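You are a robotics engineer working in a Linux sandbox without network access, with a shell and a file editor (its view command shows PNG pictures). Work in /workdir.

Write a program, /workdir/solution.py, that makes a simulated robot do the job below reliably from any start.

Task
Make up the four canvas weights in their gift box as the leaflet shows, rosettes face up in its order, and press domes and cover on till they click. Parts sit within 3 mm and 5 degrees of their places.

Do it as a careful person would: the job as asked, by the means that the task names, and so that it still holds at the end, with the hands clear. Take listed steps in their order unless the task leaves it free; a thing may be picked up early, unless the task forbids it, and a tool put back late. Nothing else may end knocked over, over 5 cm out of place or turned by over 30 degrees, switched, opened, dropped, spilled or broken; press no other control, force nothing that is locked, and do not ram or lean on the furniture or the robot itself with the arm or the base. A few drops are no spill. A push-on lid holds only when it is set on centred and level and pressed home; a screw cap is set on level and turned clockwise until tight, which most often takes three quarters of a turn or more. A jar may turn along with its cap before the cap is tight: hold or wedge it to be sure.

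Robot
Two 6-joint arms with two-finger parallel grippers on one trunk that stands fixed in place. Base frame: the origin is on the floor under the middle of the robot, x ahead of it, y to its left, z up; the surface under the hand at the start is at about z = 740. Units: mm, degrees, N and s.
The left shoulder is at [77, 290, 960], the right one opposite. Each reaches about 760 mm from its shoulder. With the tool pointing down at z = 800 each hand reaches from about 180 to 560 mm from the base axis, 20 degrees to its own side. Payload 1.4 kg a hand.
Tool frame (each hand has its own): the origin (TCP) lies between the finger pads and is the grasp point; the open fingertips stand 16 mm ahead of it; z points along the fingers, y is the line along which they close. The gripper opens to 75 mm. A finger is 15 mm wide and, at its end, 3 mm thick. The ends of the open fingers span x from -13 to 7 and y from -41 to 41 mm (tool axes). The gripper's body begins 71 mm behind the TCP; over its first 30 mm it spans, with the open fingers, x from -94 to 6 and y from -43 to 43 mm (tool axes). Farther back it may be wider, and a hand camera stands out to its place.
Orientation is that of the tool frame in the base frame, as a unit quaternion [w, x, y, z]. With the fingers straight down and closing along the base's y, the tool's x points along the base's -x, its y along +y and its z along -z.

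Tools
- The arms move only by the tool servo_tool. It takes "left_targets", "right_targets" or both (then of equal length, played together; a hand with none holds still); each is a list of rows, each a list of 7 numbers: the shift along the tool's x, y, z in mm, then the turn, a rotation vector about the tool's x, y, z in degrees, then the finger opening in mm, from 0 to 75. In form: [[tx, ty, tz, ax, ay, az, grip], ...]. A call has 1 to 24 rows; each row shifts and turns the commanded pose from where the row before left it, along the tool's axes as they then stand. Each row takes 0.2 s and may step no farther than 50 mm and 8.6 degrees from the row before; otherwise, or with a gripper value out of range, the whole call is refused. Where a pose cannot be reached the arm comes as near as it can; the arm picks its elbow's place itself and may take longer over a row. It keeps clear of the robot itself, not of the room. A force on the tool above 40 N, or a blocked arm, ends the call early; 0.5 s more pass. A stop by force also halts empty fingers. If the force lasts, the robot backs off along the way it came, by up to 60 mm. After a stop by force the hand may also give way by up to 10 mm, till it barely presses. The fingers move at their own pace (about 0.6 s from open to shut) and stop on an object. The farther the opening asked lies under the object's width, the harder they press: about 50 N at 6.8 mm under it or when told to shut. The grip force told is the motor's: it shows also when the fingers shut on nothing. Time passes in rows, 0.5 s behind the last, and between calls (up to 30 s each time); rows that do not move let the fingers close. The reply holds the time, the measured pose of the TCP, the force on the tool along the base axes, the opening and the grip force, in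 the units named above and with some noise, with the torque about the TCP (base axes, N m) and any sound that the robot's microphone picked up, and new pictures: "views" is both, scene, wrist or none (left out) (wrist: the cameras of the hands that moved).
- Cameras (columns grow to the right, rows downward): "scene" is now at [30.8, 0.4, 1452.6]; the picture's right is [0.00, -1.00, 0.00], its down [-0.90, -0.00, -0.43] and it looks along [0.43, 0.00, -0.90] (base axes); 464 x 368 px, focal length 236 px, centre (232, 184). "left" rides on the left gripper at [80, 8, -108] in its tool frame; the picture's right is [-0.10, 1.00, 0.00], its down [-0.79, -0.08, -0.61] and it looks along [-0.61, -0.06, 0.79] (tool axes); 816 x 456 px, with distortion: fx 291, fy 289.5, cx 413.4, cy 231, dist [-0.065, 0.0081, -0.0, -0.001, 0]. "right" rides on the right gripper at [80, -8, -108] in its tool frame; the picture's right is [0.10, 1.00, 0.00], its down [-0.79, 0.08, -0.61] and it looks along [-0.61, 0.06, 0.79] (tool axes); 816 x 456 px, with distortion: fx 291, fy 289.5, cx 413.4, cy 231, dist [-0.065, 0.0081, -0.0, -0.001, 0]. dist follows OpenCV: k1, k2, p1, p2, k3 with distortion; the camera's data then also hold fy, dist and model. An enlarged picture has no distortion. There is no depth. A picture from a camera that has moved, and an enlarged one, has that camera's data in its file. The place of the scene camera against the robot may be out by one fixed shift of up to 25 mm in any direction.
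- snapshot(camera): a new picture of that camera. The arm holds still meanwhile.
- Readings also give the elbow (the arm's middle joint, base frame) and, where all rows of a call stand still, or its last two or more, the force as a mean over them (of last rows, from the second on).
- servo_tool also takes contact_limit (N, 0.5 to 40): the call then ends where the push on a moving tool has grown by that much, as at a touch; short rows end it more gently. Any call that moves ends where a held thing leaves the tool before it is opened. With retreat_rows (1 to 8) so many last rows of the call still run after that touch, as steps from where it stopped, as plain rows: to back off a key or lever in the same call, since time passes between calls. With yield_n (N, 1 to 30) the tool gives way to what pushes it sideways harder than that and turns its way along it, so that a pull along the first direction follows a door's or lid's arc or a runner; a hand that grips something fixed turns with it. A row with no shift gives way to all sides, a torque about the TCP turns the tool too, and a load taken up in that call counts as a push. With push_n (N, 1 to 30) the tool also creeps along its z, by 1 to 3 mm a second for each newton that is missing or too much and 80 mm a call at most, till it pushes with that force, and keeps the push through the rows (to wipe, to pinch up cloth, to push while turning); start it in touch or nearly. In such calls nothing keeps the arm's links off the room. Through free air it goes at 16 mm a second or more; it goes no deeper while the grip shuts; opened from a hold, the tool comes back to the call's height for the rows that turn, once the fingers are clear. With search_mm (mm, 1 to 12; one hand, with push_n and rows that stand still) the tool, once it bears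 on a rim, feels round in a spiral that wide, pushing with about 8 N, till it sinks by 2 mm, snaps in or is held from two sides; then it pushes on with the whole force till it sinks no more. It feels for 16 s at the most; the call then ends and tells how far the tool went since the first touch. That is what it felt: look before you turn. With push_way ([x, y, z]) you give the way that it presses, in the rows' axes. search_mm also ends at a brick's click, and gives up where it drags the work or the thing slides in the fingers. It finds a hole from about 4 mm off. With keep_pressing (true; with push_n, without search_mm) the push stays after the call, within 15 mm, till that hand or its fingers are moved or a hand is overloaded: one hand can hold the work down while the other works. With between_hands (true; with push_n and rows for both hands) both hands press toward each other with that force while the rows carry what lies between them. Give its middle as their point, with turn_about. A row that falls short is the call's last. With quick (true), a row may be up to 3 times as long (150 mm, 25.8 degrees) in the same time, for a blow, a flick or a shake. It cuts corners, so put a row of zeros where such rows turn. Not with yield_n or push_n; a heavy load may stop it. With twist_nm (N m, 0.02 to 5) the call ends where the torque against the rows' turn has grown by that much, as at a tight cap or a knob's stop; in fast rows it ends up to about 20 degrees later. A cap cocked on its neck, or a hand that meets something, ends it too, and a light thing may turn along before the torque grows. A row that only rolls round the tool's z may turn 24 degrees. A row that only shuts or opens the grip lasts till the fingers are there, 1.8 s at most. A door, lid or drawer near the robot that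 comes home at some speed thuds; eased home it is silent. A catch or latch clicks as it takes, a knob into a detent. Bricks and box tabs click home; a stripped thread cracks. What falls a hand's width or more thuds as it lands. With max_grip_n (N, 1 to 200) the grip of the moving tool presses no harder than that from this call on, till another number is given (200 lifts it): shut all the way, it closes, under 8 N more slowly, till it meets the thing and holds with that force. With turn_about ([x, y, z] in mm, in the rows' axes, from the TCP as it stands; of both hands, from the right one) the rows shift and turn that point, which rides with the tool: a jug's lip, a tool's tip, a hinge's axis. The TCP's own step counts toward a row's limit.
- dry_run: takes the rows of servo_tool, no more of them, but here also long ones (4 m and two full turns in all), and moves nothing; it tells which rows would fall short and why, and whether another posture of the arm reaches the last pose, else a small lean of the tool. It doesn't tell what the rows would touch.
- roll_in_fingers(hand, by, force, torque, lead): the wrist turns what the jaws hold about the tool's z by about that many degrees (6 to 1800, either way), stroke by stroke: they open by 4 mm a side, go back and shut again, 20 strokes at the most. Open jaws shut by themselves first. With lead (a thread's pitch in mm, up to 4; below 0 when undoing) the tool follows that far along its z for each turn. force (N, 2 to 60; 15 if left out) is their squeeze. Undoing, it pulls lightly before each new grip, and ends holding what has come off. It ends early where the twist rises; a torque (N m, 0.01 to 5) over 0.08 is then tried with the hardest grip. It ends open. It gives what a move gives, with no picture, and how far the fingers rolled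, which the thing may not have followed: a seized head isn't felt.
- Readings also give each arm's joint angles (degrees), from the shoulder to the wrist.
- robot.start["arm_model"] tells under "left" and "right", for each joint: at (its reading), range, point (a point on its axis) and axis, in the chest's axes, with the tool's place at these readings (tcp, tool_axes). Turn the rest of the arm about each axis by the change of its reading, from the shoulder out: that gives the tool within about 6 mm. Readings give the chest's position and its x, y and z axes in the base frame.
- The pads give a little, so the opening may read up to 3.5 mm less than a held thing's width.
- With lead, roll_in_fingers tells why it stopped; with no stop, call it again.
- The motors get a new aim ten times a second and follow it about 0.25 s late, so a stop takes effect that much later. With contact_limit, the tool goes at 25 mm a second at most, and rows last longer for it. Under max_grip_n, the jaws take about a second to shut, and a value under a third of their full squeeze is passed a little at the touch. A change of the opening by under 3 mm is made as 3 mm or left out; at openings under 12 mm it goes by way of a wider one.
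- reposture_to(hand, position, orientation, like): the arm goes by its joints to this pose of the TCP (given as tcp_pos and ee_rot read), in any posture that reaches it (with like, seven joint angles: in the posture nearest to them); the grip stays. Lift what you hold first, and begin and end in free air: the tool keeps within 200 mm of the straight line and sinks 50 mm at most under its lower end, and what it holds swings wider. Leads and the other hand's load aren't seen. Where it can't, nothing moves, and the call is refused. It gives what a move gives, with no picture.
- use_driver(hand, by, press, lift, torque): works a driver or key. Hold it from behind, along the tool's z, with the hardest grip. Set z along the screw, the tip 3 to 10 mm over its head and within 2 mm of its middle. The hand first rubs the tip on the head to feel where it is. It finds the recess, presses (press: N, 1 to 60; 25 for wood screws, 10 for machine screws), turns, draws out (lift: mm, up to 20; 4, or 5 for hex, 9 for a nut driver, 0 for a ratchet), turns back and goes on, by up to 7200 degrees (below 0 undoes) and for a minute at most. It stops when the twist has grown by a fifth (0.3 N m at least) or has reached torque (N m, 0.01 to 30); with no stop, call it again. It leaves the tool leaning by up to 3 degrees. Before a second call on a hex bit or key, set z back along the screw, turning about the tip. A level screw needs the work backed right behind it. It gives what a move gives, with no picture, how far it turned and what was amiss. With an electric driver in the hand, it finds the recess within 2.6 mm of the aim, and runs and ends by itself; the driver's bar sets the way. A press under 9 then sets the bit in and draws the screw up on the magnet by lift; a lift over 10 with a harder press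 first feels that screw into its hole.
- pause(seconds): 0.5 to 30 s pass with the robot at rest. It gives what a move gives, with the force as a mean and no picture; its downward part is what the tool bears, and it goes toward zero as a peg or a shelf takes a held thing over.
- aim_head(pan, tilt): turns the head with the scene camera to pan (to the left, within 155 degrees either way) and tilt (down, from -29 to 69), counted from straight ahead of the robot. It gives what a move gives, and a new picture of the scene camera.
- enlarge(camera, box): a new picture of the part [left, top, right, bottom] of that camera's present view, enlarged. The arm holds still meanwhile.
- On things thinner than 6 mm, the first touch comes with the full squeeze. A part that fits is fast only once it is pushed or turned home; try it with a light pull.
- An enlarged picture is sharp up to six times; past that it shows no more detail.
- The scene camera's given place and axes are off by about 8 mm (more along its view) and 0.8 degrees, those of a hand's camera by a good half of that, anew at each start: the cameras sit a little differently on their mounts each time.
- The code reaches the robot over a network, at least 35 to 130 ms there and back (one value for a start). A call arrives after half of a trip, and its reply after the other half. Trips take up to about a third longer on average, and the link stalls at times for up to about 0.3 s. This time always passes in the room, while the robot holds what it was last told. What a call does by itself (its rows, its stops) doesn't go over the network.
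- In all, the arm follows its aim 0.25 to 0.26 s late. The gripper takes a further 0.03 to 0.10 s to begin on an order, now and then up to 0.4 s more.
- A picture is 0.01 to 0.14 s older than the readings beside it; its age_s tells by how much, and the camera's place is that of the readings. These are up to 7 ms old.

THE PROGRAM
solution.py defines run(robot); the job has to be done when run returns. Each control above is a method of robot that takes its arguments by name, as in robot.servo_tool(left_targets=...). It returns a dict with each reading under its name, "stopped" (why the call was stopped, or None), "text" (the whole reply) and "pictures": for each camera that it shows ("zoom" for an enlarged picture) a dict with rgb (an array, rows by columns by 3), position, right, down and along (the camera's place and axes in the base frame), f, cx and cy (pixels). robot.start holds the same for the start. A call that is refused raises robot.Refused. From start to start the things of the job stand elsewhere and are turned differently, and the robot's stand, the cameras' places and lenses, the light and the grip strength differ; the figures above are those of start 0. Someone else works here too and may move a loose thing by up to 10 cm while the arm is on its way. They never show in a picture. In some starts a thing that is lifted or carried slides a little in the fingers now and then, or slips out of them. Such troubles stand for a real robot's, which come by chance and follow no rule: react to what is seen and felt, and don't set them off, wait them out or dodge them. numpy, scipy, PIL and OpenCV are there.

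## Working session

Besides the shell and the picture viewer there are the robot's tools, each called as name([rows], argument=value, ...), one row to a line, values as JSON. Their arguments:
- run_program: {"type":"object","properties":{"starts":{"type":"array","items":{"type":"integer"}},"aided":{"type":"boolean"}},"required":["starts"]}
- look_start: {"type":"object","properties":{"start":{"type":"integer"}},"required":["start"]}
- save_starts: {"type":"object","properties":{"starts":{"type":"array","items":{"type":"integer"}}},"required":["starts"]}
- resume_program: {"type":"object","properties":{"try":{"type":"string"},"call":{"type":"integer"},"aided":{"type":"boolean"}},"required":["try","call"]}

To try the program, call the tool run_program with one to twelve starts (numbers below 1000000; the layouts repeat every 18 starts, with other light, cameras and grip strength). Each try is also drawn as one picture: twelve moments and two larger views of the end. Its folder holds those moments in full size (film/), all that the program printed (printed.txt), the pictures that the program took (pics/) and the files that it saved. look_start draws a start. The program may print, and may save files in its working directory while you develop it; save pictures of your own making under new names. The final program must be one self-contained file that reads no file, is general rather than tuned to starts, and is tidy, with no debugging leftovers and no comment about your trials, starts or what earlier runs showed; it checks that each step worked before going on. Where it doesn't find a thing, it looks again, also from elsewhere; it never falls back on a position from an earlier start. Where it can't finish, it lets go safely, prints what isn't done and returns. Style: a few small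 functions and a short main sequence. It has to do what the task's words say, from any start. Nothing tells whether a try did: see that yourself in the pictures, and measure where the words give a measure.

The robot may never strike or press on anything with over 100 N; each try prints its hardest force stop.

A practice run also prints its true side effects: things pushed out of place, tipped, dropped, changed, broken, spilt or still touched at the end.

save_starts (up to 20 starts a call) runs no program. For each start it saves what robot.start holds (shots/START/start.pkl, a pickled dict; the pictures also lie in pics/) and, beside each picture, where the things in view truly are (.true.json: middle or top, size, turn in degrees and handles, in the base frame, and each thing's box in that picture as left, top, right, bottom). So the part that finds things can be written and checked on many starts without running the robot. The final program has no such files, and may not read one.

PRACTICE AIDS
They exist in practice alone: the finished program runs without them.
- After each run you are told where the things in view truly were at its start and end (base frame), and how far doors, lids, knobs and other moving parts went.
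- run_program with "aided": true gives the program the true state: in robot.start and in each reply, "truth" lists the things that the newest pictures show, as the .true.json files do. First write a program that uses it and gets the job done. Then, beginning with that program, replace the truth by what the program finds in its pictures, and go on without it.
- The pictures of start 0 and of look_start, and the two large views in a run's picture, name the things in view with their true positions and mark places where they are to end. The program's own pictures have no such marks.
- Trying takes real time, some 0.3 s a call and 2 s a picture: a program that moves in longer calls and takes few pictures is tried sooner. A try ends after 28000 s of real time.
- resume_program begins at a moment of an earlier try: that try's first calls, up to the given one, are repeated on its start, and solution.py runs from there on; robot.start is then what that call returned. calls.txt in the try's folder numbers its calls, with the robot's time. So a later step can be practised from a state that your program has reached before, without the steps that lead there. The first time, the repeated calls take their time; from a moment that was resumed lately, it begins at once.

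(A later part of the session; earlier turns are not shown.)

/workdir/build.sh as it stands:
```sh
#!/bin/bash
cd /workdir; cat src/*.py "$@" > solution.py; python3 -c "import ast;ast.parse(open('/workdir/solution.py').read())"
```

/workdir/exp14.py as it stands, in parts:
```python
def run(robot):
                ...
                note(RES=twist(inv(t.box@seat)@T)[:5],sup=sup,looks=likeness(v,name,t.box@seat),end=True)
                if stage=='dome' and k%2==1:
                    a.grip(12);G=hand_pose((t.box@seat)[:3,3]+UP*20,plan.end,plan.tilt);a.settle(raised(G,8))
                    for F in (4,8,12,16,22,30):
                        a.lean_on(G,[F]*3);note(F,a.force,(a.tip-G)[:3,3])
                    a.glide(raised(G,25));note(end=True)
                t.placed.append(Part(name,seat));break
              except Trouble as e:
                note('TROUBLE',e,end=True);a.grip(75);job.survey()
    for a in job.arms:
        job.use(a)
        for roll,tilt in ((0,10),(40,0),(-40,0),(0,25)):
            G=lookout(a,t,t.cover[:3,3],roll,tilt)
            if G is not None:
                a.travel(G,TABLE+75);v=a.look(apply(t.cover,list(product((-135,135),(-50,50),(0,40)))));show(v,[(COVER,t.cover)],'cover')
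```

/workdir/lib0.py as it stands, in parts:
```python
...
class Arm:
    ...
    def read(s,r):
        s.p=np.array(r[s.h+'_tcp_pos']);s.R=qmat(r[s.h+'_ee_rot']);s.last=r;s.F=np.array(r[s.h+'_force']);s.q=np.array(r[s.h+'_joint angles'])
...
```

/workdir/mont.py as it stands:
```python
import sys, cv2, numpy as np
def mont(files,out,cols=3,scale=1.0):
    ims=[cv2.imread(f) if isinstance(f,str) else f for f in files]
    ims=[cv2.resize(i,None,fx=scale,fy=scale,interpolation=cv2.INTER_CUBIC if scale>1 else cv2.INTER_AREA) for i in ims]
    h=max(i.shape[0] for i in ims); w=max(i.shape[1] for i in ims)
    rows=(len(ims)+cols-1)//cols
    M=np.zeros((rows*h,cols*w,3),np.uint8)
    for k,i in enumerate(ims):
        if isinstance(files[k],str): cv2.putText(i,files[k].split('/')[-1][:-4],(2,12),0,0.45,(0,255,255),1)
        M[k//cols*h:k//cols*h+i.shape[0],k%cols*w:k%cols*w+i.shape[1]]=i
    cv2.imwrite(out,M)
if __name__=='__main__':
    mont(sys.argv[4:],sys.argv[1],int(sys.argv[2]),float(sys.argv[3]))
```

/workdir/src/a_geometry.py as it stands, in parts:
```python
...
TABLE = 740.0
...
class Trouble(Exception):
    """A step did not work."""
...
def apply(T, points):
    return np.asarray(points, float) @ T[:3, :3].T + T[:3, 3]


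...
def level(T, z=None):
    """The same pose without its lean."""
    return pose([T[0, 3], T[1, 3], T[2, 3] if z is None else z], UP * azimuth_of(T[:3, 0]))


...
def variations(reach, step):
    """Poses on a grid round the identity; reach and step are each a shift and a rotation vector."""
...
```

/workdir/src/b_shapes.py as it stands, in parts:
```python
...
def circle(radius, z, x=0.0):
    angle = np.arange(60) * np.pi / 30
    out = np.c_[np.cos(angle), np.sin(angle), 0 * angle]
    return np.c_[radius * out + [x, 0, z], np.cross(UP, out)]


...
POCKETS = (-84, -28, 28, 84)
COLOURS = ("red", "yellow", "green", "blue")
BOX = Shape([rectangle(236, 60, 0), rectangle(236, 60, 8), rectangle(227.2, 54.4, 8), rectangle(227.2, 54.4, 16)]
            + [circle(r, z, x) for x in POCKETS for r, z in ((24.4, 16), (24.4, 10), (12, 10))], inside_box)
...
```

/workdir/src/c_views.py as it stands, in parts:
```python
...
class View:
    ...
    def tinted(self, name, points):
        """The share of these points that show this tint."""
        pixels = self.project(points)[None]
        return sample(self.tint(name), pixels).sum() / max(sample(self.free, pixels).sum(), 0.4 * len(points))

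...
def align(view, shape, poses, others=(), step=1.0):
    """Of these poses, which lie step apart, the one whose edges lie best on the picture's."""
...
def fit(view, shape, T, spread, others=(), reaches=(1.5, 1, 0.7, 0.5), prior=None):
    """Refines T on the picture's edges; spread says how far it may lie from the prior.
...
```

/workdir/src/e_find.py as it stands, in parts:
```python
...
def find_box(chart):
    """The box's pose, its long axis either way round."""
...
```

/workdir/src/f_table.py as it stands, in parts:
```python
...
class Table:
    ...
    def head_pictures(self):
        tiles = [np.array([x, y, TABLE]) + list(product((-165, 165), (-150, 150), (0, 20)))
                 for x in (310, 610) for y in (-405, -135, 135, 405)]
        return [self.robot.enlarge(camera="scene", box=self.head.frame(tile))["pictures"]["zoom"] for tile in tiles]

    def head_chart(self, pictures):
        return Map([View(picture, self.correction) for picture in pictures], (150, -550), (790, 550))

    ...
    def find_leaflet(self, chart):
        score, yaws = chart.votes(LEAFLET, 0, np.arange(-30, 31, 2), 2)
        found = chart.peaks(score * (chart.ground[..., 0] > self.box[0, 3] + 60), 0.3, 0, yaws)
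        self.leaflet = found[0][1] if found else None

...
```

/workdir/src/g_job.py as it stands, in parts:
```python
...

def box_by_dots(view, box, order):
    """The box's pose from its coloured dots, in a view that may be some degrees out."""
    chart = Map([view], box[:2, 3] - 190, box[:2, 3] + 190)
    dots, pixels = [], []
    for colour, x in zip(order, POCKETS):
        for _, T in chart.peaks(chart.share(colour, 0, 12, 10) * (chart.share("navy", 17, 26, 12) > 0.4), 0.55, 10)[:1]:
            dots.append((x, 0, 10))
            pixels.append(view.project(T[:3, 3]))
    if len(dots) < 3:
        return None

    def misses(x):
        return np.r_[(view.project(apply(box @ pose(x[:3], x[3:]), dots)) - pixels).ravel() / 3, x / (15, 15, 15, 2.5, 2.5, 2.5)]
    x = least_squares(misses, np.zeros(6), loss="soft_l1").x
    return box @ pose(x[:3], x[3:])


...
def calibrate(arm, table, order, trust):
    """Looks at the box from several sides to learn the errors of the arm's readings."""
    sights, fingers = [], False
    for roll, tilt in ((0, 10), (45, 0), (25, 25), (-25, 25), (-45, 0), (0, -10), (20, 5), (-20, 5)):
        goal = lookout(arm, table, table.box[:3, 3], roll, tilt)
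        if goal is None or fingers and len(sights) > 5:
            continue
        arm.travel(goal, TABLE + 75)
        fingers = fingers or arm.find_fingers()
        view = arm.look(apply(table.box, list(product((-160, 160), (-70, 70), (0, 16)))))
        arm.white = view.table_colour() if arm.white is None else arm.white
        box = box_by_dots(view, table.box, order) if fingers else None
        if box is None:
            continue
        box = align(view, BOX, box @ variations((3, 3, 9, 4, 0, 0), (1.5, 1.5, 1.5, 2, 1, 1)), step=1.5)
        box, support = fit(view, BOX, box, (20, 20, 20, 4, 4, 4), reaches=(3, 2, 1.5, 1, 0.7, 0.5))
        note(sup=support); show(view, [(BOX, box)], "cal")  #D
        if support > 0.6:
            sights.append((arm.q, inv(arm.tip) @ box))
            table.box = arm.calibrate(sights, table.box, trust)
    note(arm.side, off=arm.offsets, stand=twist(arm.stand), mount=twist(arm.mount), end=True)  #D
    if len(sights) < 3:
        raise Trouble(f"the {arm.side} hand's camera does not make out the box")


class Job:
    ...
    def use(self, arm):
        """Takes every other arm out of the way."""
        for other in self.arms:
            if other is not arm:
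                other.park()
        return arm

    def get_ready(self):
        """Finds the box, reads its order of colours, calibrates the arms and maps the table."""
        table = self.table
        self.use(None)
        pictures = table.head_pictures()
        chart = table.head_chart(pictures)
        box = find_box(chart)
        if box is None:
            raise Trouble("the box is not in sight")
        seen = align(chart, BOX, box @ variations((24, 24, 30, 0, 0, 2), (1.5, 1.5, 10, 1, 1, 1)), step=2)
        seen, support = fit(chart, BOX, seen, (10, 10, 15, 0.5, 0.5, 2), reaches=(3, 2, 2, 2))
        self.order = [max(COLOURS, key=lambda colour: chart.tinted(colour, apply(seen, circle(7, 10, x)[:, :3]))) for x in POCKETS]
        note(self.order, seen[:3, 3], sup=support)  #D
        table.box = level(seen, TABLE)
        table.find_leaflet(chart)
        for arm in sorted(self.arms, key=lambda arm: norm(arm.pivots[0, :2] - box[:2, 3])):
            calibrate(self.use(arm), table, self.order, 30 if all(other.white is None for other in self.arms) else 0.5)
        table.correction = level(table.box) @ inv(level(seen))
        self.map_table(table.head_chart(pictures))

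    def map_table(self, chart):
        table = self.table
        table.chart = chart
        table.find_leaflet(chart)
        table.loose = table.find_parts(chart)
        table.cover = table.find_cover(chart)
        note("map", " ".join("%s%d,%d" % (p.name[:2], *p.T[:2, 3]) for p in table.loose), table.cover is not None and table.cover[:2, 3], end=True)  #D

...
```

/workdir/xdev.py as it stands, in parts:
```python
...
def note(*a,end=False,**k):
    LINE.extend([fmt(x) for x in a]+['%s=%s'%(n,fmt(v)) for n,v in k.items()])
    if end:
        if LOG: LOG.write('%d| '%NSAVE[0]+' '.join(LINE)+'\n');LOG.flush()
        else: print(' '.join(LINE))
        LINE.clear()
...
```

```bash
cd /workdir && cut -c1-260 runs/020_start15/log.txt | head -70; ls runs/020_start15 | wc -l
```

```text
6| ['blue', 'green', 'yellow', 'red'] [420.5 28.5 734.2] sup=0.98 sup=0.94 sup=0.91 sup=0.84 sup=0.90 sup=0.90 sup=0.95 left off=[0.0 0.2 0.6 -0.1 -1.7 0.6] stand=[-0.0 -0.2 0.3 0.3 -0.4 0.0] mount=[2.2 3.2 -2.0 -0.0 -0.1 -0.1]
12| sup=0.93 sup=0.90 sup=0.89 sup=0.91 sup=0.97 sup=0.93 right off=[-0.1 0.5 0.7 -0.7 1.2 -0.5] stand=[-3.4 -5.7 1.0 -0.2 -0.7 0.0] mount=[-2.2 -0.2 2.1 -0.1 0.0 0.1]
12| map re567,-148 ye495,-81 gr565,-78 bl496,-150 sh433,287 sh269,231 sh330,139 sh288,-10 do371,-163 do243,-251 do369,-293 do454,-309 sl283,59 sl411,207 sl297 [564.0 88.0]
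12| == shell 0 right 0.01 0 51 34
13| loc=[-18.0 -18.2 -4.3] z=-4.32 sup=0.27 looks=0.51 TROUBLE the shell part is not where it was
13| map re567,-148 ye495,-81 gr565,-78 bl496,-150 sh433,287 sh269,231 sh330,139 sh288,-10 do371,-163 do243,-251 do369,-293 do454,-309 sl283,59 sl411,207 sl297 [564.0 88.0]
13| == shell 0 right 0.01 0 51 34
14| loc=[-16.9 -18.0 -3.9] z=-3.87 sup=0.27 looks=0.42 TROUBLE the shell part is not where it was
14| map re567,-148 ye495,-81 gr565,-78 bl496,-150 sh433,287 sh269,231 sh330,139 sh288,-10 do371,-163 do243,-251 do369,-293 do454,-309 sl283,59 sl411,207 sl297 [564.0 88.0]
14| == shell 0 right 0.01 0 51 34
15| loc=[-16.0 -18.1 -3.6] z=-3.58 sup=0.26 looks=0.52 TROUBLE the shell part is not where it was
15| map re567,-148 ye495,-81 gr565,-78 bl496,-150 sh433,287 sh269,231 sh330,139 sh288,-10 do371,-163 do243,-251 do369,-293 do454,-309 sl283,59 sl411,207 sl297 [564.0 88.0]
15| == shell 1 left 0.70 0 -53 35
16| loc=[-18.1 -18.0 3.7] z=3.74 sup=0.25 looks=1.00 TROUBLE the shell part is not where it was
16| map re567,-148 ye495,-81 gr565,-78 bl496,-150 sh433,287 sh269,231 sh330,139 sh288,-10 do243,-251 do371,-163 do369,-293 do454,-309 sl283,59 sl411,207 sl297 [564.0 88.0]
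16| == shell 1 left 0.70 0 -53 35
17| loc=[-16.1 -18.4 3.9] z=3.93 sup=0.29 looks=1.00 TROUBLE the shell part is not where it was
17| map re567,-148 ye495,-81 gr565,-78 bl496,-150 sh433,287 sh269,231 sh330,139 sh288,-10 do371,-163 do243,-251 do369,-293 do454,-309 sl283,59 sl411,207 sl297 [564.0 88.0]
17| == shell 1 left 0.70 0 -53 35
18| loc=[-17.8 -18.2 3.4] z=3.43 sup=0.27 looks=1.00 TROUBLE the shell part is not where it was
18| map re567,-148 ye495,-81 gr565,-78 bl496,-150 sh433,287 sh269,231 sh330,139 sh288,-10 do243,-251 do371,-163 do369,-293 do454,-309 sl283,59 sl411,207 sl297 [564.0 88.0]
18| == shell 2 left 0.03 0 -30 -34
19| loc=[-18.0 -17.9 0.9] z=0.93 sup=0.25 looks=0.65 TROUBLE the shell part is not where it was
19| map re567,-148 ye495,-81 gr565,-78 bl496,-150 sh433,287 sh269,231 sh330,139 sh288,-10 do371,-163 do243,-251 do369,-293 do454,-309 sl283,59 sl411,207 sl297 [564.0 88.0]
19| == shell 2 left 0.03 0 -30 -34
20| loc=[-18.3 -17.8 0.2] z=0.18 sup=0.24 looks=0.71 TROUBLE the shell part is not where it was
20| map re567,-148 ye495,-81 gr565,-78 bl496,-150 sh433,287 sh330,139 sh269,231 sh288,-10 do371,-163 do243,-251 do369,-293 do454,-309 sl283,59 sl411,207 sl297 [564.0 88.0]
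20| == shell 2 left 0.03 0 -30 -34
21| loc=[-18.0 -18.0 0.8] z=0.78 sup=0.22 looks=0.67 TROUBLE the shell part is not where it was
21| map re567,-148 ye495,-81 gr565,-78 bl496,-150 sh433,287 sh330,139 sh269,231 sh288,-10 do371,-163 do243,-251 do369,-293 do454,-309 sl283,59 sl411,207 sl297 [564.0 88.0]
21| == shell 3 left 0.03 0 -30 -27
22| loc=[-18.0 -17.8 0.9] z=0.91 sup=0.22 looks=0.68 TROUBLE the shell part is not where it was
22| map re567,-148 ye495,-81 gr565,-78 bl496,-150 sh433,287 sh269,231 sh330,139 sh288,-10 do371,-163 do243,-251 do369,-293 do454,-309 sl283,59 sl411,207 sl297 [564.0 88.0]
22| == shell 3 left 0.03 0 -30 -27
23| loc=[-17.9 -17.8 1.0] z=1.03 sup=0.22 looks=0.67 TROUBLE the shell part is not where it was
23| map re567,-148 ye495,-81 gr565,-78 bl496,-150 sh433,287 sh269,231 sh330,139 sh288,-10 do243,-251 do371,-163 do369,-293 do454,-309 sl283,59 sl411,207 sl297 [564.0 88.0]
23| == shell 3 left 0.03 0 -30 -27
24| loc=[-18.0 -18.3 1.8] z=1.81 sup=0.23 looks=0.70 TROUBLE the shell part is not where it was
24| map re567,-148 ye495,-81 gr565,-78 bl496,-150 sh433,287 sh269,231 sh288,-10 sh330,139 do243,-251 do371,-163 do369,-293 do454,-309 sl283,59 sl411,207 sl297 [564.0 88.0]
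24| == slug 0 right 0.06 0 58 34
25| loc=[-1.2 3.9 -4.1] z=-4.08 sup=0.29 looks=1.00 TROUBLE the slug part is not where it was
25| map re567,-148 ye495,-81 gr565,-78 bl496,-150 sh433,287 sh269,231 sh330,139 sh288,-10 do371,-163 do243,-251 do369,-293 do454,-309 sl283,59 sl411,207 sl297 [564.0 88.0]
25| == slug 0 right 0.06 0 58 34
26| loc=[-2.3 3.0 0.0] z=0.05 sup=0.23 looks=1.00 TROUBLE the slug part is not where it was
26| map re567,-148 ye495,-81 gr565,-78 bl496,-150 sh433,287 sh269,231 sh330,139 sh288,-10 do371,-163 do243,-251 do369,-293 do454,-309 sl283,59 sl411,207 sl297 [564.0 88.0]
26| == slug 0 right 0.06 0 58 34
27| loc=[-2.2 14.9 4.0] z=3.98 sup=0.33 looks=0.55 TROUBLE the slug part is not where it was
27| map re567,-148 ye495,-81 gr565,-78 bl496,-150 sh433,287 sh269,231 sh288,-10 sh330,139 do371,-163 do243,-251 do369,-293 do454,-309 sl283,59 sl411,207 sl297 [564.0 88.0]
27| == slug 1 left 0.83 0 -62 35
28| loc=[-18.7 -18.0 0.1] z=0.08 sup=0.30 looks=0.94 TROUBLE the slug part is not where it was
28| map re567,-148 ye495,-81 gr565,-78 bl496,-150 sh433,287 sh269,231 sh330,139 sh288,-10 do243,-251 do371,-163 do369,-293 do454,-309 sl283,59 sl411,207 sl297 [564.0 88.0]
28| == slug 1 left 0.83 0 -62 35
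29| loc=[-18.6 -18.0 -0.1] z=-0.08 sup=0.43 looks=0.86 TROUBLE the slug part is not where it was
29| map re567,-148 ye495,-81 gr565,-78 bl496,-150 sh433,287 sh269,231 sh330,139 sh288,-10 do371,-163 do243,-251 do369,-293 do454,-309 sl283,59 sl411,207 sl297 [564.0 88.0]
29| == slug 1 left 0.83 0 -62 35
30| loc=[-18.8 -18.0 -0.0] z=-0.01 sup=0.35 looks=0.88 TROUBLE the slug part is not where it was
30| map re567,-148 ye495,-81 gr565,-78 bl496,-150 sh433,287 sh269,231 sh288,-10 sh330,139 do243,-251 do371,-163 do369,-293 do454,-309 sl283,59 sl411,207 sl297 [564.0 88.0]
30| == slug 2 left 0.16 0 -62 -34
31| loc=[-18.0 -16.8 3.2] z=3.18 sup=0.31 looks=0.93 TROUBLE the slug part is not where it was
31| map re567,-148 ye495,-81 gr565,-78 bl496,-150 sh433,287 sh269,231 sh288,-10 sh330,139 do243,-251 do371,-163 do369,-293 do454,-309 sl283,59 sl411,207 sl297 [564.0 88.0]
31| == slug 2 left 0.16 0 -62 -34
32| loc=[-18.6 -18.2 0.8] z=0.79 sup=0.35 looks=0.90 TROUBLE the slug part is not where it was
32| map re567,-148 ye495,-81 gr565,-78 bl496,-150 sh433,287 sh269,231 sh288,-10 sh330,139 do371,-163 do243,-251 do369,-293 do454,-309 sl283,59 sl411,207 sl297 [564.0 88.0]
32| == slug 2 left 0.16 0 -62 -34
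33| loc=[-18.0 -16.8 1.9] z=1.91 sup=0.32 looks=0.92 TROUBLE the slug part is not where it was
33| map re567,-148 ye495,-81 gr565,-78 bl496,-150 sh433,287 sh269,231 sh330,139 sh288,-10 do371,-163 do243,-251 do369,-293 do454,-309 sl283,59 sl411,207 sl297 [564.0 88.0]
33| == slug 3 left 0.03 0 -14 -27
34| loc=[-0.9 0.6 -2.9] z=-2.95 sup=0.09 looks=1.00 TROUBLE the slug part is not where it was
34| map re567,-148 ye495,-81 gr565,-78 bl496,-150 sh433,287 sh269,231 sh288,-10 sh330,139 do371,-163 do243,-251 do369,-293 do454,-309 sl283,59 sl411,207 sl297 [564.0 88.0]
34| == slug 3 left 0.03 0 -14 -27
139
```

View /workdir/runs/020_start15/film.png

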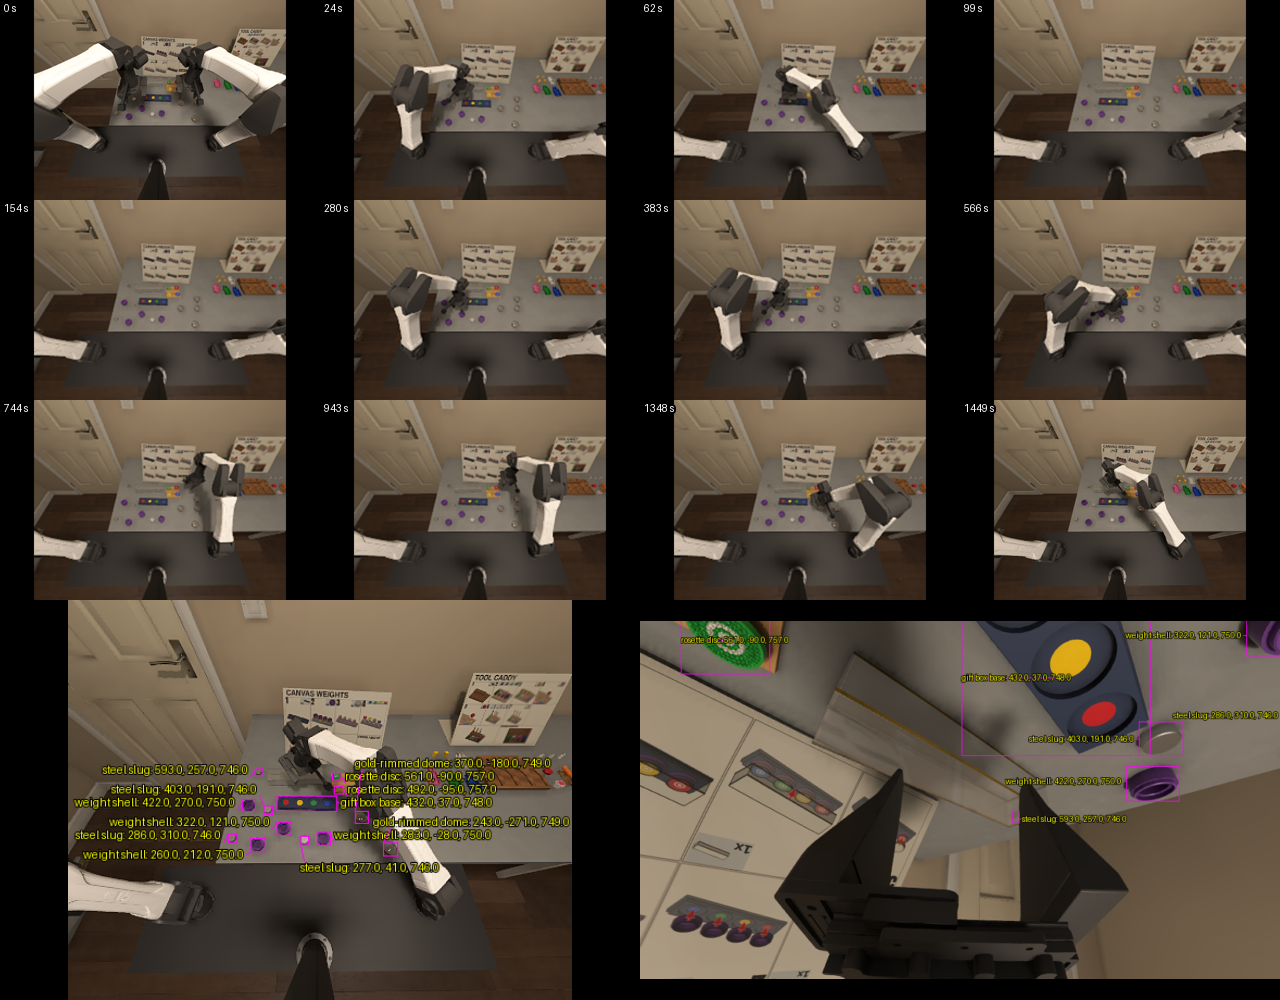

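```bash
cd /workdir && python3 - <<'E'
s=open('src/g_job.py').read()
a=s.index("    def get_ready(self):"); b=s.index("    def map_table(self, chart):")
s=s[:a]+'''    def get_ready(self):
        """Finds the box, reads its order of colours, calibrates the arms and maps the table."""
        table = self.table
        self.use(None)
        chart = table.head_chart(table.head_pictures())
        seen = box_on_chart(chart, BOX)
        for _ in range(4):
            self.order = [max(COLOURS, key=lambda colour: chart.tinted(colour, apply(seen, circle(7, 10, x)[:, :3]))) for x in POCKETS]
            note(self.order, seen[:3, 3], end=True)  #D
            table.box = level(seen, TABLE)
            table.find_leaflet(chart)
            arms = sorted(self.arms, key=lambda arm: norm(arm.pivots[0, :2] - seen[:2, 3]))
            done = all(calibrate(self.use(arm), table, self.order, trust) for arm, trust in zip(arms, (30, 0.5)))
            self.use(None)
            pictures = table.head_pictures()
            chart = table.head_chart(pictures)
            before, seen = seen, box_on_chart(chart, BOX)
            if done and norm(apply(seen, BOX.points) - apply(before, BOX.points), axis=1).max() < 3:
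                table.correction = level(table.box) @ inv(level(seen))
                return self.map_table(table.head_chart(pictures))
        raise Trouble("the hands' cameras do not make out the box")

'''+s[b:]
s=s.replace('''    if len(sights) < 3:
        raise Trouble(f"the {arm.side} hand's camera does not make out the box")
''','''    return len(sights) > 2
''')
s=s.replace('''def box_by_dots(''','''def box_on_chart(chart, shape):
    """The box's pose on a chart of the head camera."""
    box = find_box(chart)
    if box is None:
        raise Trouble("the box is not in sight")
    box = align(chart, shape, box @ variations((24, 24, 30, 0, 0, 2), (1.5, 1.5, 10, 1, 1, 1)), step=2)
    return fit(chart, shape, box, (10, 10, 15, 0.5, 0.5, 2), reaches=(3, 2, 2, 2))[0]


def box_by_dots(''')
open('src/g_job.py','w').write(s)
s=open('exp14.py').read()
s=s.replace("note('TROUBLE',e,end=True);","note('TROUBLE',e,end=True);DEV['n']=DEV.get('n',0)+1;assert DEV['n']<6;")
open('exp14.py','w').write(s)
E
./build.sh xdev.py exp14.py
```

```text
(no output)
```

run_program(starts=[15])

```text
start 15: the program crashed; ended at 926 s after 684 calls; force stops 0; side effects: none; picture: runs/021_start15/film.png
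truly, at the start (base frame, mm): gift box base middle [415.0, 11.0, 748.0], turned -92.0 degrees; weight shell middle [260.0, 212.0, 750.0], turned 125.0 degrees; steel slug middle [593.0, 257.0, 746.0], turned -149.0 degrees; rosette disc middle [565.0, -161.0, 757.0], turned -87.0 degrees; weight shell middle [322.0, 121.0, 750.0], turned -41.0 degrees; steel slug middle [277.0, 41.0, 746.0], turned -21.0 degrees; rosette disc middle [492.0, -95.0, 757.0], turned -87.0 degrees; weight shell middle [283.0, -28.0, 750.0], turned 59.0 degrees; steel slug middle [403.0, 191.0, 746.0], turned -62.0 degrees; rosette disc middle [562.0, -92.0, 757.0], turned -87.0 degrees; weight shell middle [422.0, 270.0, 750.0], turned -89.0 degrees; steel slug middle [286.0, 310.0, 746.0], turned -24.0 degrees; rosette disc middle [495.0, -165.0, 757.0], turned -87.0 degrees; gold-rimmed dome middle [456.0, -326.0, 749.0], turned -40.0 degrees; gold-rimmed dome middle [243.0, -271.0, 749.0], turned -101.0 degrees; gold-rimmed dome middle [370.0, -180.0, 749.0], turned -18.0 degrees
truly, at the end (base frame, mm): gift box base middle [414.0, 10.0, 748.0], turned -92.0 degrees; weight shell middle [418.0, 94.0, 760.0], turned 75.0 degrees; rosette disc middle [415.0, 91.0, 772.0], turned -53.0 degrees; weight shell middle [413.0, -18.0, 760.0], turned -120.0 degrees; steel slug middle [412.0, -75.0, 760.0], turned -35.0 degrees; rosette disc middle [414.0, 40.0, 772.0], turned -70.0 degrees; weight shell middle [411.0, -75.0, 760.0], turned 42.0 degrees; steel slug middle [413.0, -18.0, 760.0], turned -161.0 degrees; rosette disc middle [413.0, -18.0, 769.0], turned -56.0 degrees; weight shell middle [416.0, 38.0, 760.0], turned -150.0 degrees; steel slug middle [418.0, 95.0, 760.0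], turned -72.0 degrees; rosette disc middle [412.0, -75.0, 769.0], turned -85.0 degrees; gold-rimmed dome middle [456.0, -326.0, 749.0], turned -40.0 degrees; gold-rimmed dome middle [243.0, -271.0, 749.0], turned -101.0 degrees; gold-rimmed dome middle [411.0, -74.0, 776.0], turned 8.0 degrees; gold-rimmed dome middle [413.0, -18.0, 775.0], turned -47.0 degrees
Traceback (most recent call last):
  File "solution.py", line 978, in run
    held=job.pick(plan,p);held=job.lower(plan,p,held,seat)
  File "solution.py", line 875, in pick
    arm.travel(hand(kind.height + 20), CARRY)
    ~~~~~~~~~~^^^^^^^^^^^^^^^^^^^^^^^^^^^^^^^
  File "solution.py", line 429, in travel
    self.glide(*way, goal, step=40)
    ~~~~~~~~~~^^^^^^^^^^^^^^^^^^^^^
  File "solution.py", line 417, in glide
    self.play(postures, **options)
    ~~~~~~~~~^^^^^^^^^^^^^^^^^^^^^
  File "solution.py", line 402, in play
    raise Trouble(f"the {self.side} arm stopped: {reason}")
<run_path>.Trouble: the left arm stopped: left hand out of reach, approached as far as the arm can

During handling of the above exception, another exception occurred:

Traceback (most recent call last):
  File "solution.py", line 995, in run
    note('TROUBLE',e,end=True);DEV['n']=DEV.get('n',0)+1;assert DEV['n']<6;a.grip(75);job.survey()
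                                                                ^^^^^^^^^^
AssertionError
```

```bash
cd /workdir && cut -c1-330 runs/021_start15/log.txt | grep -v '| map' | awk 'NR<=22'; echo ...; cut -c1-330 runs/021_start15/log.txt | grep -n -E 'TROUBLE|==|RES|END' | cut -c1-250 | tail -n +12
```

```text
0| ['blue', 'green', 'yellow', 'red'] [420.5 28.5 734.2]
6| sup=0.94 sup=0.96 sup=0.87 sup=0.89 sup=0.88 sup=0.94 left off=[0.0 0.2 0.6 -0.1 -1.6 0.4] stand=[-0.1 -0.1 0.9 0.3 -0.2 0.0] mount=[2.3 3.1 -1.9 -0.0 -0.1 -0.1]
12| sup=0.94 sup=0.91 sup=0.92 sup=0.91 sup=0.97 sup=0.91 right off=[-0.2 0.5 0.8 -0.9 1.3 -0.7] stand=[-2.5 -6.5 2.1 -0.2 -0.6 0.0] mount=[-1.8 0.4 1.9 -0.2 -0.0 0.2]
12| == shell 0 right 0.01 0 51 32
15| loc=[-0.7 -2.1 0.1] z=0.12 sup=0.88 looks=1.00 loc=[-0.2 0.5 1.1] z=1.26 sup=0.90 looks=1.00 loc=[-0.2 -0.0 -0.1] z=1.13 sup=0.88 looks=1.00 miss=[-0.6 -0.8 -0.2] w=46.90
15| held=[0.1 -0.4 0.1 -0.2] sup=0.86 box=0.84 moved=[0.5 -0.2 -0.2] miss=[-3.9 -5.4 13.8]
16| held=[-0.4 0.1 -0.2 0.1] sup=0.84 box=0.93 moved=[-1.2 0.3 0.6] miss=[0.5 -1.1 -2.4]
17| held=[0.0 0.2 0.6 -0.1] sup=0.82 box=0.94 moved=[-0.5 -0.3 -0.0] miss=[-3.7 -1.2 -1.5]
18| held=[-0.0 0.3 -0.3 0.0] sup=0.85 box=0.95 moved=[0.9 -0.8 -0.6] miss=[-0.2 1.1 0.7]
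19| held=[0.5 -0.5 -0.4 -0.0] sup=0.81 box=0.85 moved=[0.2 -0.1 -0.1] END=[-1.5 -0.1 1.3]
21| box=0.80 moved=[0.1 -0.7 0.8] RES=[-1.7 -0.1 0.1 0.1 -0.2] sup=0.86 looks=0.98
21| == shell 1 left 0.73 0 -36 -118
23| loc=[-3.3 -0.5 0.1] z=0.13 sup=0.81 looks=1.00 loc=[0.4 1.3 0.3] z=0.42 sup=0.85 looks=0.99 miss=[-0.5 -0.6 -0.7] w=46.90
23| held=[0.8 -0.0 -0.3 0.0] sup=0.77 box=0.73 moved=[0.1 -0.3 0.3] miss=[-1.8 -0.5 13.5]
24| held=[-0.2 -0.1 0.3 -0.1] sup=0.79 box=0.73 moved=[1.5 2.1 1.1] miss=[-1.2 -1.8 -0.2]
25| held=[-0.1 -0.1 -0.3 0.1] sup=0.79 box=0.72 moved=[-0.2 -1.0 -0.0] miss=[-0.2 0.6 -0.0]
26| held=[-0.1 0.0 -0.1 -0.1] sup=0.81 box=0.74 moved=[-0.4 0.1 -0.8] END=[-0.5 -0.7 5.9]
28| box=0.70 moved=[0.5 0.1 0.7] RES=[0.1 0.1 -0.1 0.4 0.1] sup=0.79 looks=1.00
28| == shell 2 left 0.30 0 -6 -67
31| loc=[-4.2 1.9 -0.9] z=-0.93 sup=0.79 looks=1.00 loc=[0.5 0.2 1.3] z=0.36 sup=0.84 looks=1.00 loc=[0.0 -0.0 0.1] z=0.48 sup=0.84 looks=1.00 miss=[0.9 0.1 0.2] w=46.70
31| held=[0.6 -0.0 0.4 0.0] sup=0.74 box=0.86 moved=[-2.6 -0.4 -1.1] miss=[1.2 0.5 17.4]
32| held=[-0.0 -0.3 0.4 0.3] sup=0.78 box=0.83 moved=[0.2 0.7 -0.2] miss=[-1.4 -0.5 -1.2]
...
35:46| box=0.73 moved=[1.5 1.4 0.4] RES=[0.7 0.2 0.4 -0.1 -0.3] sup=0.81 looks=1.00
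36:46| == slug 0 right 0.14 0 57 47
42:53| held=[-0.3 0.2 0.3 -0.1] sup=0.97 box=0.80 moved=[-0.2 -0.8 -1.0] END=[1.0 -1.0 10.8]
43:55| box=0.79 moved=[0.2 -0.2 0.8] RES=[-0.9 -0.4 5.9 -6.1 -7.5] sup=0.57 looks=1.00
44:55| == slug 1 left 0.72 0 -19 -118
48:60| held=[0.7 0.1 -0.9 -0.7] sup=0.90 box=0.60 moved=[-1.0 -1.6 -0.6] END=[1.0 0.8 9.5]
49:62| box=0.62 moved=[0.1 -0.2 0.8] RES=[1.2 0.0 -0.1 1.1 -0.4] sup=0.71 looks=0.96
50:62| == slug 2 left 2.17 20 -6 -53
57:69| held=[-0.2 -0.0 0.2 0.1] sup=0.97 box=0.70 moved=[-0.4 -0.2 -0.4] END=[1.4 -0.3 14.4]
58:71| box=0.65 moved=[1.0 1.2 1.1] RES=[3.5 1.4 6.2 -6.2 4.0] sup=0.48 looks=0.76
59:71| == slug 3 left 0.16 0 0 -46
66:78| held=[-0.1 0.2 -0.3 -0.3] sup=0.89 box=0.66 moved=[0.2 0.3 -1.2] END=[0.3 -0.0 13.9]
67:80| box=0.63 moved=[0.0 1.7 1.8] RES=[0.8 0.1 0.2 0.8 -0.3] sup=0.67 looks=1.00
68:80| == blue 0 right 0.46 0 46 47
75:87| held=[0.5 0.2 -0.4 -0.2] sup=0.93 box=0.68 moved=[0.1 0.2 0.0] END=[-1.8 1.0 1.9]
76:89| box=0.80 moved=[-0.2 -0.1 0.6] RES=[0.4 -0.2 0.3 0.2 0.9] sup=0.97 looks=1.00
77:89| == green 1 right 2.50 20 21 53
84:98| held=[0.2 -0.1 -0.2 -0.1] sup=0.92 box=0.72 moved=[-2.7 -0.1 0.5] END=[1.2 -3.9 3.8]
85:100| box=0.62 moved=[0.7 0.9 0.6] RES=[0.9 -2.0 2.9 -7.6 3.3] sup=0.88 looks=1.00
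86:100| == yellow 2 right 1.15 10 24 43
92:106| held=[0.1 -0.0 -0.5 -0.6] sup=1.00 box=0.70 moved=[0.8 -2.3 0.2] END=[3.6 1.3 2.9]
93:108| box=0.69 moved=[1.4 0.9 0.7] RES=[2.3 1.8 3.0 7.5 -6.3] sup=0.91 looks=1.00
94:108| == red 3 right 2.01 20 14 47
100:116| held=[-0.3 -0.1 1.9 7.1] sup=0.97 box=0.68 moved=[-0.2 0.2 0.2] END=[-2.4 3.1 3.5]
101:118| box=0.67 moved=[0.3 0.2 0.7] RES=[-2.1 2.1 2.4 -5.4 -1.0] sup=0.75 looks=0.72
102:118| == dome 0 right 0.14 0 20 47
107:124| held=[0.7 -0.1 0.5 -0.3] sup=0.70 box=0.70 moved=[-0.7 1.0 -0.1] END=[-0.2 0.2 0.4]
109:126| box=0.63 moved=[1.3 -0.1 -0.9] RES=[-1.7 0.1 2.0 1.3 0.3] sup=0.75 looks=0.42
110:126| == dome 1 right 0.32 0 -3 68
114:131| held=[0.1 0.2 -1.1 1.2] sup=0.73 box=0.67 moved=[1.0 -1.4 -0.9] END=[1.3 0.8 1.1]
115:133| box=0.62 moved=[-0.1 -0.6 1.1] RES=[1.5 0.6 -0.2 -0.4 -1.0] sup=0.83 looks=0.43
117:133| == dome 2 left 3.66 35 -73 -53
118:133| left hand out of reach, a=row 24 (row 24: the arm would meet the robot's body; short by 19.0 mm and 1.0 degrees) TROUBLE the left arm stopped: left hand out of reach, approached as far as the arm can
120:133| == dome 2 left 3.66 35 -73 -53
121:135| loc=[2.2 -6.4 2.0] z=2.03 sup=0.56 looks=0.55 loc=[0.1 -0.4 0.5] z=2.56 sup=0.47 looks=0.46 TROUBLE the dome part is not where it was
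123:135| == dome 2 left 3.66 35 -73 -53
124:135| left hand out of reach, a=row 24 (row 24: the arm would meet the robot's body; short by 14.0 mm and 1.0 degrees) TROUBLE the left arm stopped: left hand out of reach, approached as far as the arm can
126:135| == dome 3 left 3.67 35 -73 -46
127:135| left hand out of reach, a=row 23 (row 23: the arm would meet the robot's body; short by 6.0 mm and 1.0 degrees) TROUBLE the left arm stopped: left hand out of reach, approached as far as the arm can
129:135| == dome 3 left 3.67 35 -73 -46
130:135| left hand out of reach, a=row 24 (row 24: the arm would meet the robot's body; short by 9.0 mm and 0.0 degrees) TROUBLE the left arm stopped: left hand out of reach, approached as far as the arm can
132:135| == dome 3 left 3.67 35 -73 -46
133:135| left hand out of reach, a=row 24 (row 24: the arm would meet the robot's body; short by 18.0 mm and 1.0 degrees) TROUBLE the left arm stopped: left hand out of reach, approached as far as the arm can
```

View /workdir/runs/021_start15/film.png

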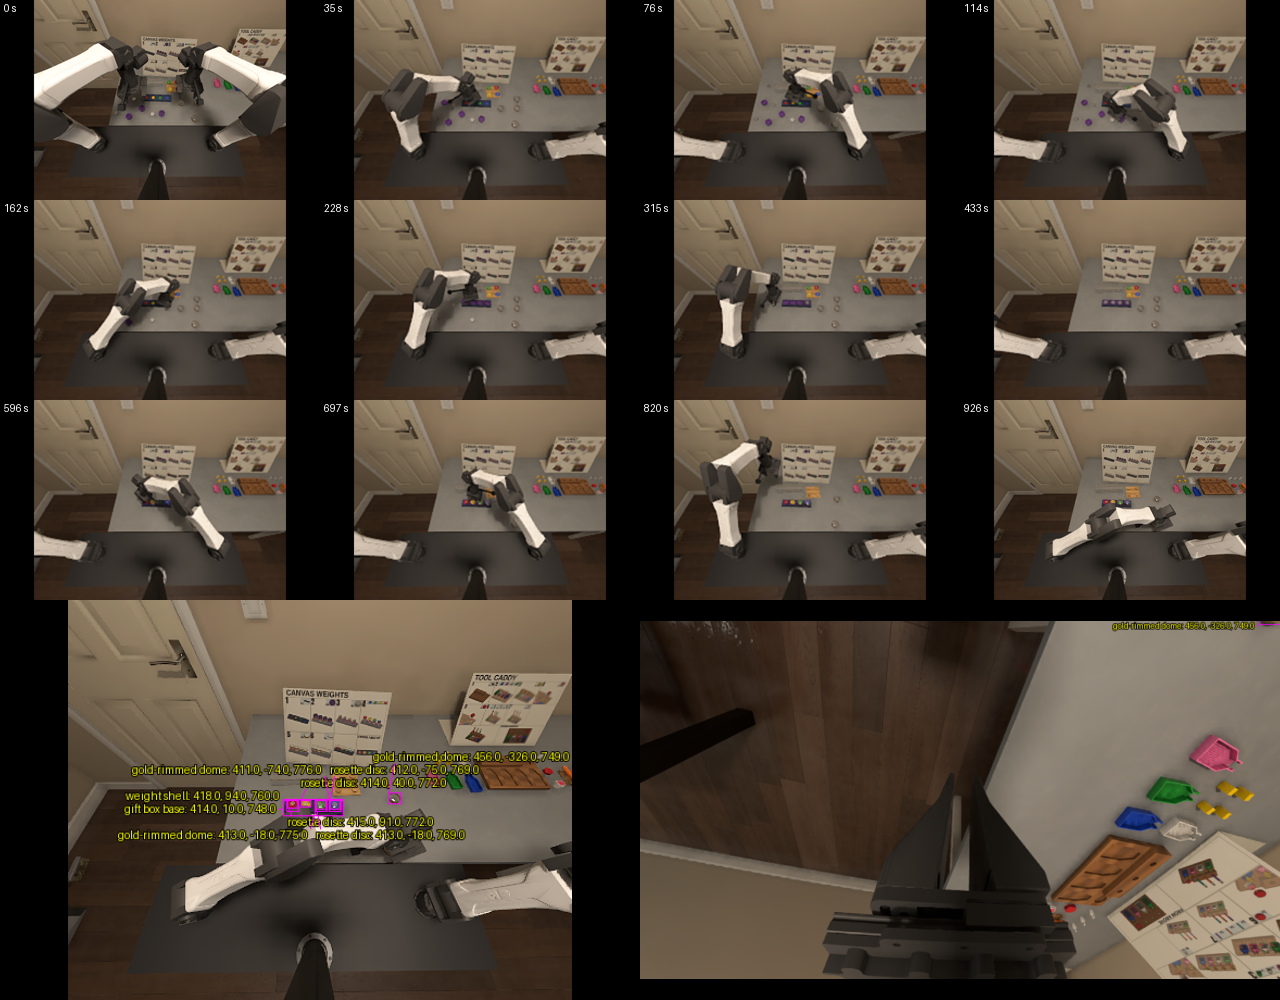

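```bash
cd /workdir && cut -c1-700 runs/021_start15/log.txt | grep -v '| map' | sed -n '/== slug 0/,/== slug 1/p;/== blue 0/,/== yellow/p;/== dome 0/,/== dome 2/p'; python3 mont.py /tmp/m.jpg 4 0.5 runs/021_start15/v*_res.jpg
```

```text
46| == slug 0 right 0.14 0 57 47
49| loc=[-0.9 -1.3 0.9] z=0.93 sup=0.82 looks=1.00 loc=[0.2 -0.2 0.9] z=1.85 sup=0.88 looks=1.00 loc=[1.5 -0.6 -0.3] z=1.60 sup=0.90 looks=1.00 miss=[-0.6 1.4 0.1] w=29.00
49| held=[-0.0 -0.4 -0.5 -0.1] sup=0.93 box=0.70 moved=[0.8 -2.6 -1.2] miss=[0.3 1.2 14.9]
50| held=[0.0 -0.3 0.2 0.0] sup=0.96 box=0.77 moved=[-1.3 1.2 1.0] miss=[-1.1 -0.5 -3.3]
51| held=[-0.2 0.1 0.4 0.2] sup=0.93 box=0.79 moved=[1.1 -0.6 0.3] miss=[-2.1 -0.1 -1.3]
52| held=[0.0 -0.0 0.0 0.1] sup=0.94 box=0.81 moved=[0.4 -0.0 -0.1] miss=[-0.6 -0.2 -0.9]
53| held=[-0.3 0.2 0.3 -0.1] sup=0.97 box=0.80 moved=[-0.2 -0.8 -1.0] END=[1.0 -1.0 10.8]
55| box=0.79 moved=[0.2 -0.2 0.8] RES=[-0.9 -0.4 5.9 -6.1 -7.5] sup=0.57 looks=1.00
55| == slug 1 left 0.72 0 -19 -118
80| == blue 0 right 0.46 0 46 47
82| loc=[2.8 0.6 -1.0] z=13.05 sup=0.94 looks=1.00 loc=[-0.6 0.8 1.4] z=14.41 sup=0.97 looks=1.00 miss=[-0.2 0.8 -0.5] w=35.20
82| held=[2.2 -0.2 -3.0 -3.4] sup=0.71 box=0.76 moved=[-0.1 -2.0 -1.7] miss=[1.8 6.9 11.7]
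83| held=[-0.9 -0.0 3.0 2.6] sup=0.94 box=0.79 moved=[0.4 0.4 1.2] miss=[-1.5 0.3 0.4]
84| held=[-0.2 0.0 0.2 0.5] sup=0.95 box=0.77 moved=[0.3 -1.2 -0.1] miss=[0.1 1.4 1.0]
85| held=[0.1 -0.1 -0.0 -0.6] sup=0.93 box=0.60 moved=[1.6 0.5 -0.8] miss=[-0.6 -2.0 -0.3]
86| held=[0.5 -0.1 -1.2 -0.5] sup=0.91 box=0.77 moved=[-0.1 -1.6 0.2] miss=[2.2 1.2 -1.8]
87| held=[0.5 0.2 -0.4 -0.2] sup=0.93 box=0.68 moved=[0.1 0.2 0.0] END=[-1.8 1.0 1.9]
89| box=0.80 moved=[-0.2 -0.1 0.6] RES=[0.4 -0.2 0.3 0.2 0.9] sup=0.97 looks=1.00
89| == green 1 right 2.50 20 21 53
93| loc=[3.9 0.5 -0.6] z=13.44 sup=0.98 looks=1.00 loc=[-1.2 2.2 1.3] z=14.71 sup=0.98 looks=0.98 loc=[0.9 -0.6 0.1] z=14.83 sup=0.97 looks=0.99 loc=[-0.6 -0.2 -0.5] z=14.33 sup=0.99 looks=0.98 miss=[0.3 0.7 0.8] w=35.60
93| held=[1.9 -0.0 -1.1 -1.1] sup=0.96 box=0.66 moved=[-1.7 2.8 -1.3] miss=[3.2 -2.1 12.8]
94| held=[-2.6 -0.2 -0.4 -7.2] sup=0.61 box=0.74 moved=[-0.2 -0.3 0.8] miss=[-0.5 -2.0 -2.3]
95| held=[2.1 0.1 0.2 7.1] sup=0.96 box=0.68 moved=[0.2 -0.2 -0.8] miss=[1.7 1.6 0.5]
96| held=[0.0 -0.0 -0.1 -1.0] sup=0.92 box=0.66 moved=[1.1 -0.3 0.0] miss=[-2.4 0.6 -2.3]
97| held=[-1.5 -0.1 1.7 1.2] sup=0.94 box=0.62 moved=[1.4 0.4 -0.7] miss=[-1.7 -2.0 2.8]
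98| held=[0.2 -0.1 -0.2 -0.1] sup=0.92 box=0.72 moved=[-2.7 -0.1 0.5] END=[1.2 -3.9 3.8]
100| box=0.62 moved=[0.7 0.9 0.6] RES=[0.9 -2.0 2.9 -7.6 3.3] sup=0.88 looks=1.00
100| == yellow 2 right 1.15 10 24 43
118| == dome 0 right 0.14 0 20 47
121| loc=[1.1 -1.8 -1.4] z=-1.44 sup=0.81 looks=1.00 loc=[-0.6 1.6 0.6] z=-0.86 sup=0.64 looks=0.74 loc=[-0.3 -0.7 0.0] z=-0.85 sup=0.69 looks=0.73 miss=[-0.4 0.9 -0.4] w=46.90
121| held=[0.0 -0.2 0.2 -1.7] sup=0.78 box=0.73 moved=[-0.5 -0.7 -1.1] miss=[-1.7 1.7 14.3]
122| held=[-0.0 -0.0 -0.4 0.3] sup=0.75 box=0.71 moved=[1.4 -1.9 0.2] miss=[0.1 1.5 -1.2]
123| held=[-0.8 -0.1 0.0 0.0] sup=0.75 box=0.73 moved=[-1.1 1.1 -0.3] miss=[1.2 -0.3 -0.6]
124| held=[0.7 -0.1 0.5 -0.3] sup=0.70 box=0.70 moved=[-0.7 1.0 -0.1] END=[-0.2 0.2 0.4]
125| 4 [-2.6 -1.9 5.7] [-0.0 0.1 -1.4] 8 [0.0 -0.8 11.0] [-0.0 -0.1 -2.2] 12 [-1.6 0.5 14.1] [-0.7 -0.4 -3.2] 16 [1.6 0.9 17.7] [-0.8 -1.0 -5.4] 22 [0.5 0.5 25.0] [-0.9 -1.9 -6.5]
126| box=0.63 moved=[1.3 -0.1 -0.9] RES=[-1.7 0.1 2.0 1.3 0.3] sup=0.75 looks=0.42
126| == dome 1 right 0.32 0 -3 68
129| loc=[0.8 -1.8 -2.3] z=-2.27 sup=0.66 looks=1.00 loc=[-0.1 -0.0 1.8] z=-0.46 sup=0.62 looks=0.82 loc=[-0.6 0.4 -0.0] z=-0.46 sup=0.61 looks=0.86 miss=[0.9 0.7 0.3] w=47.10
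129| held=[0.6 -0.2 0.0 -1.7] sup=0.73 box=0.64 moved=[-0.5 0.1 0.9] miss=[-0.1 2.9 14.3]
130| held=[-0.3 -0.2 0.9 -0.2] sup=0.70 box=0.66 moved=[0.2 -0.2 0.7] miss=[-0.0 -0.2 -0.9]
131| held=[0.1 0.2 -1.1 1.2] sup=0.73 box=0.67 moved=[1.0 -1.4 -0.9] END=[1.3 0.8 1.1]
133| box=0.62 moved=[-0.1 -0.6 1.1] RES=[1.5 0.6 -0.2 -0.4 -1.0] sup=0.83 looks=0.43
133| 4 [0.8 0.0 7.9] [-1.7 -1.1 -1.5] 8 [1.2 1.6 10.4] [-1.6 -1.4 -2.1] 12 [-0.7 -0.3 13.9] [-2.0 -2.0 -3.1] heard=snap 16 [1.7 0.3 19.4] [-2.2 -1.6 -4.8] 22 [1.2 2.3 26.0] [-4.2 -3.3 -7.1] 30 [1.4 0.2 31.6] [-6.6 -4.0 -12.3]
133| == dome 2 left 3.66 35 -73 -53
```

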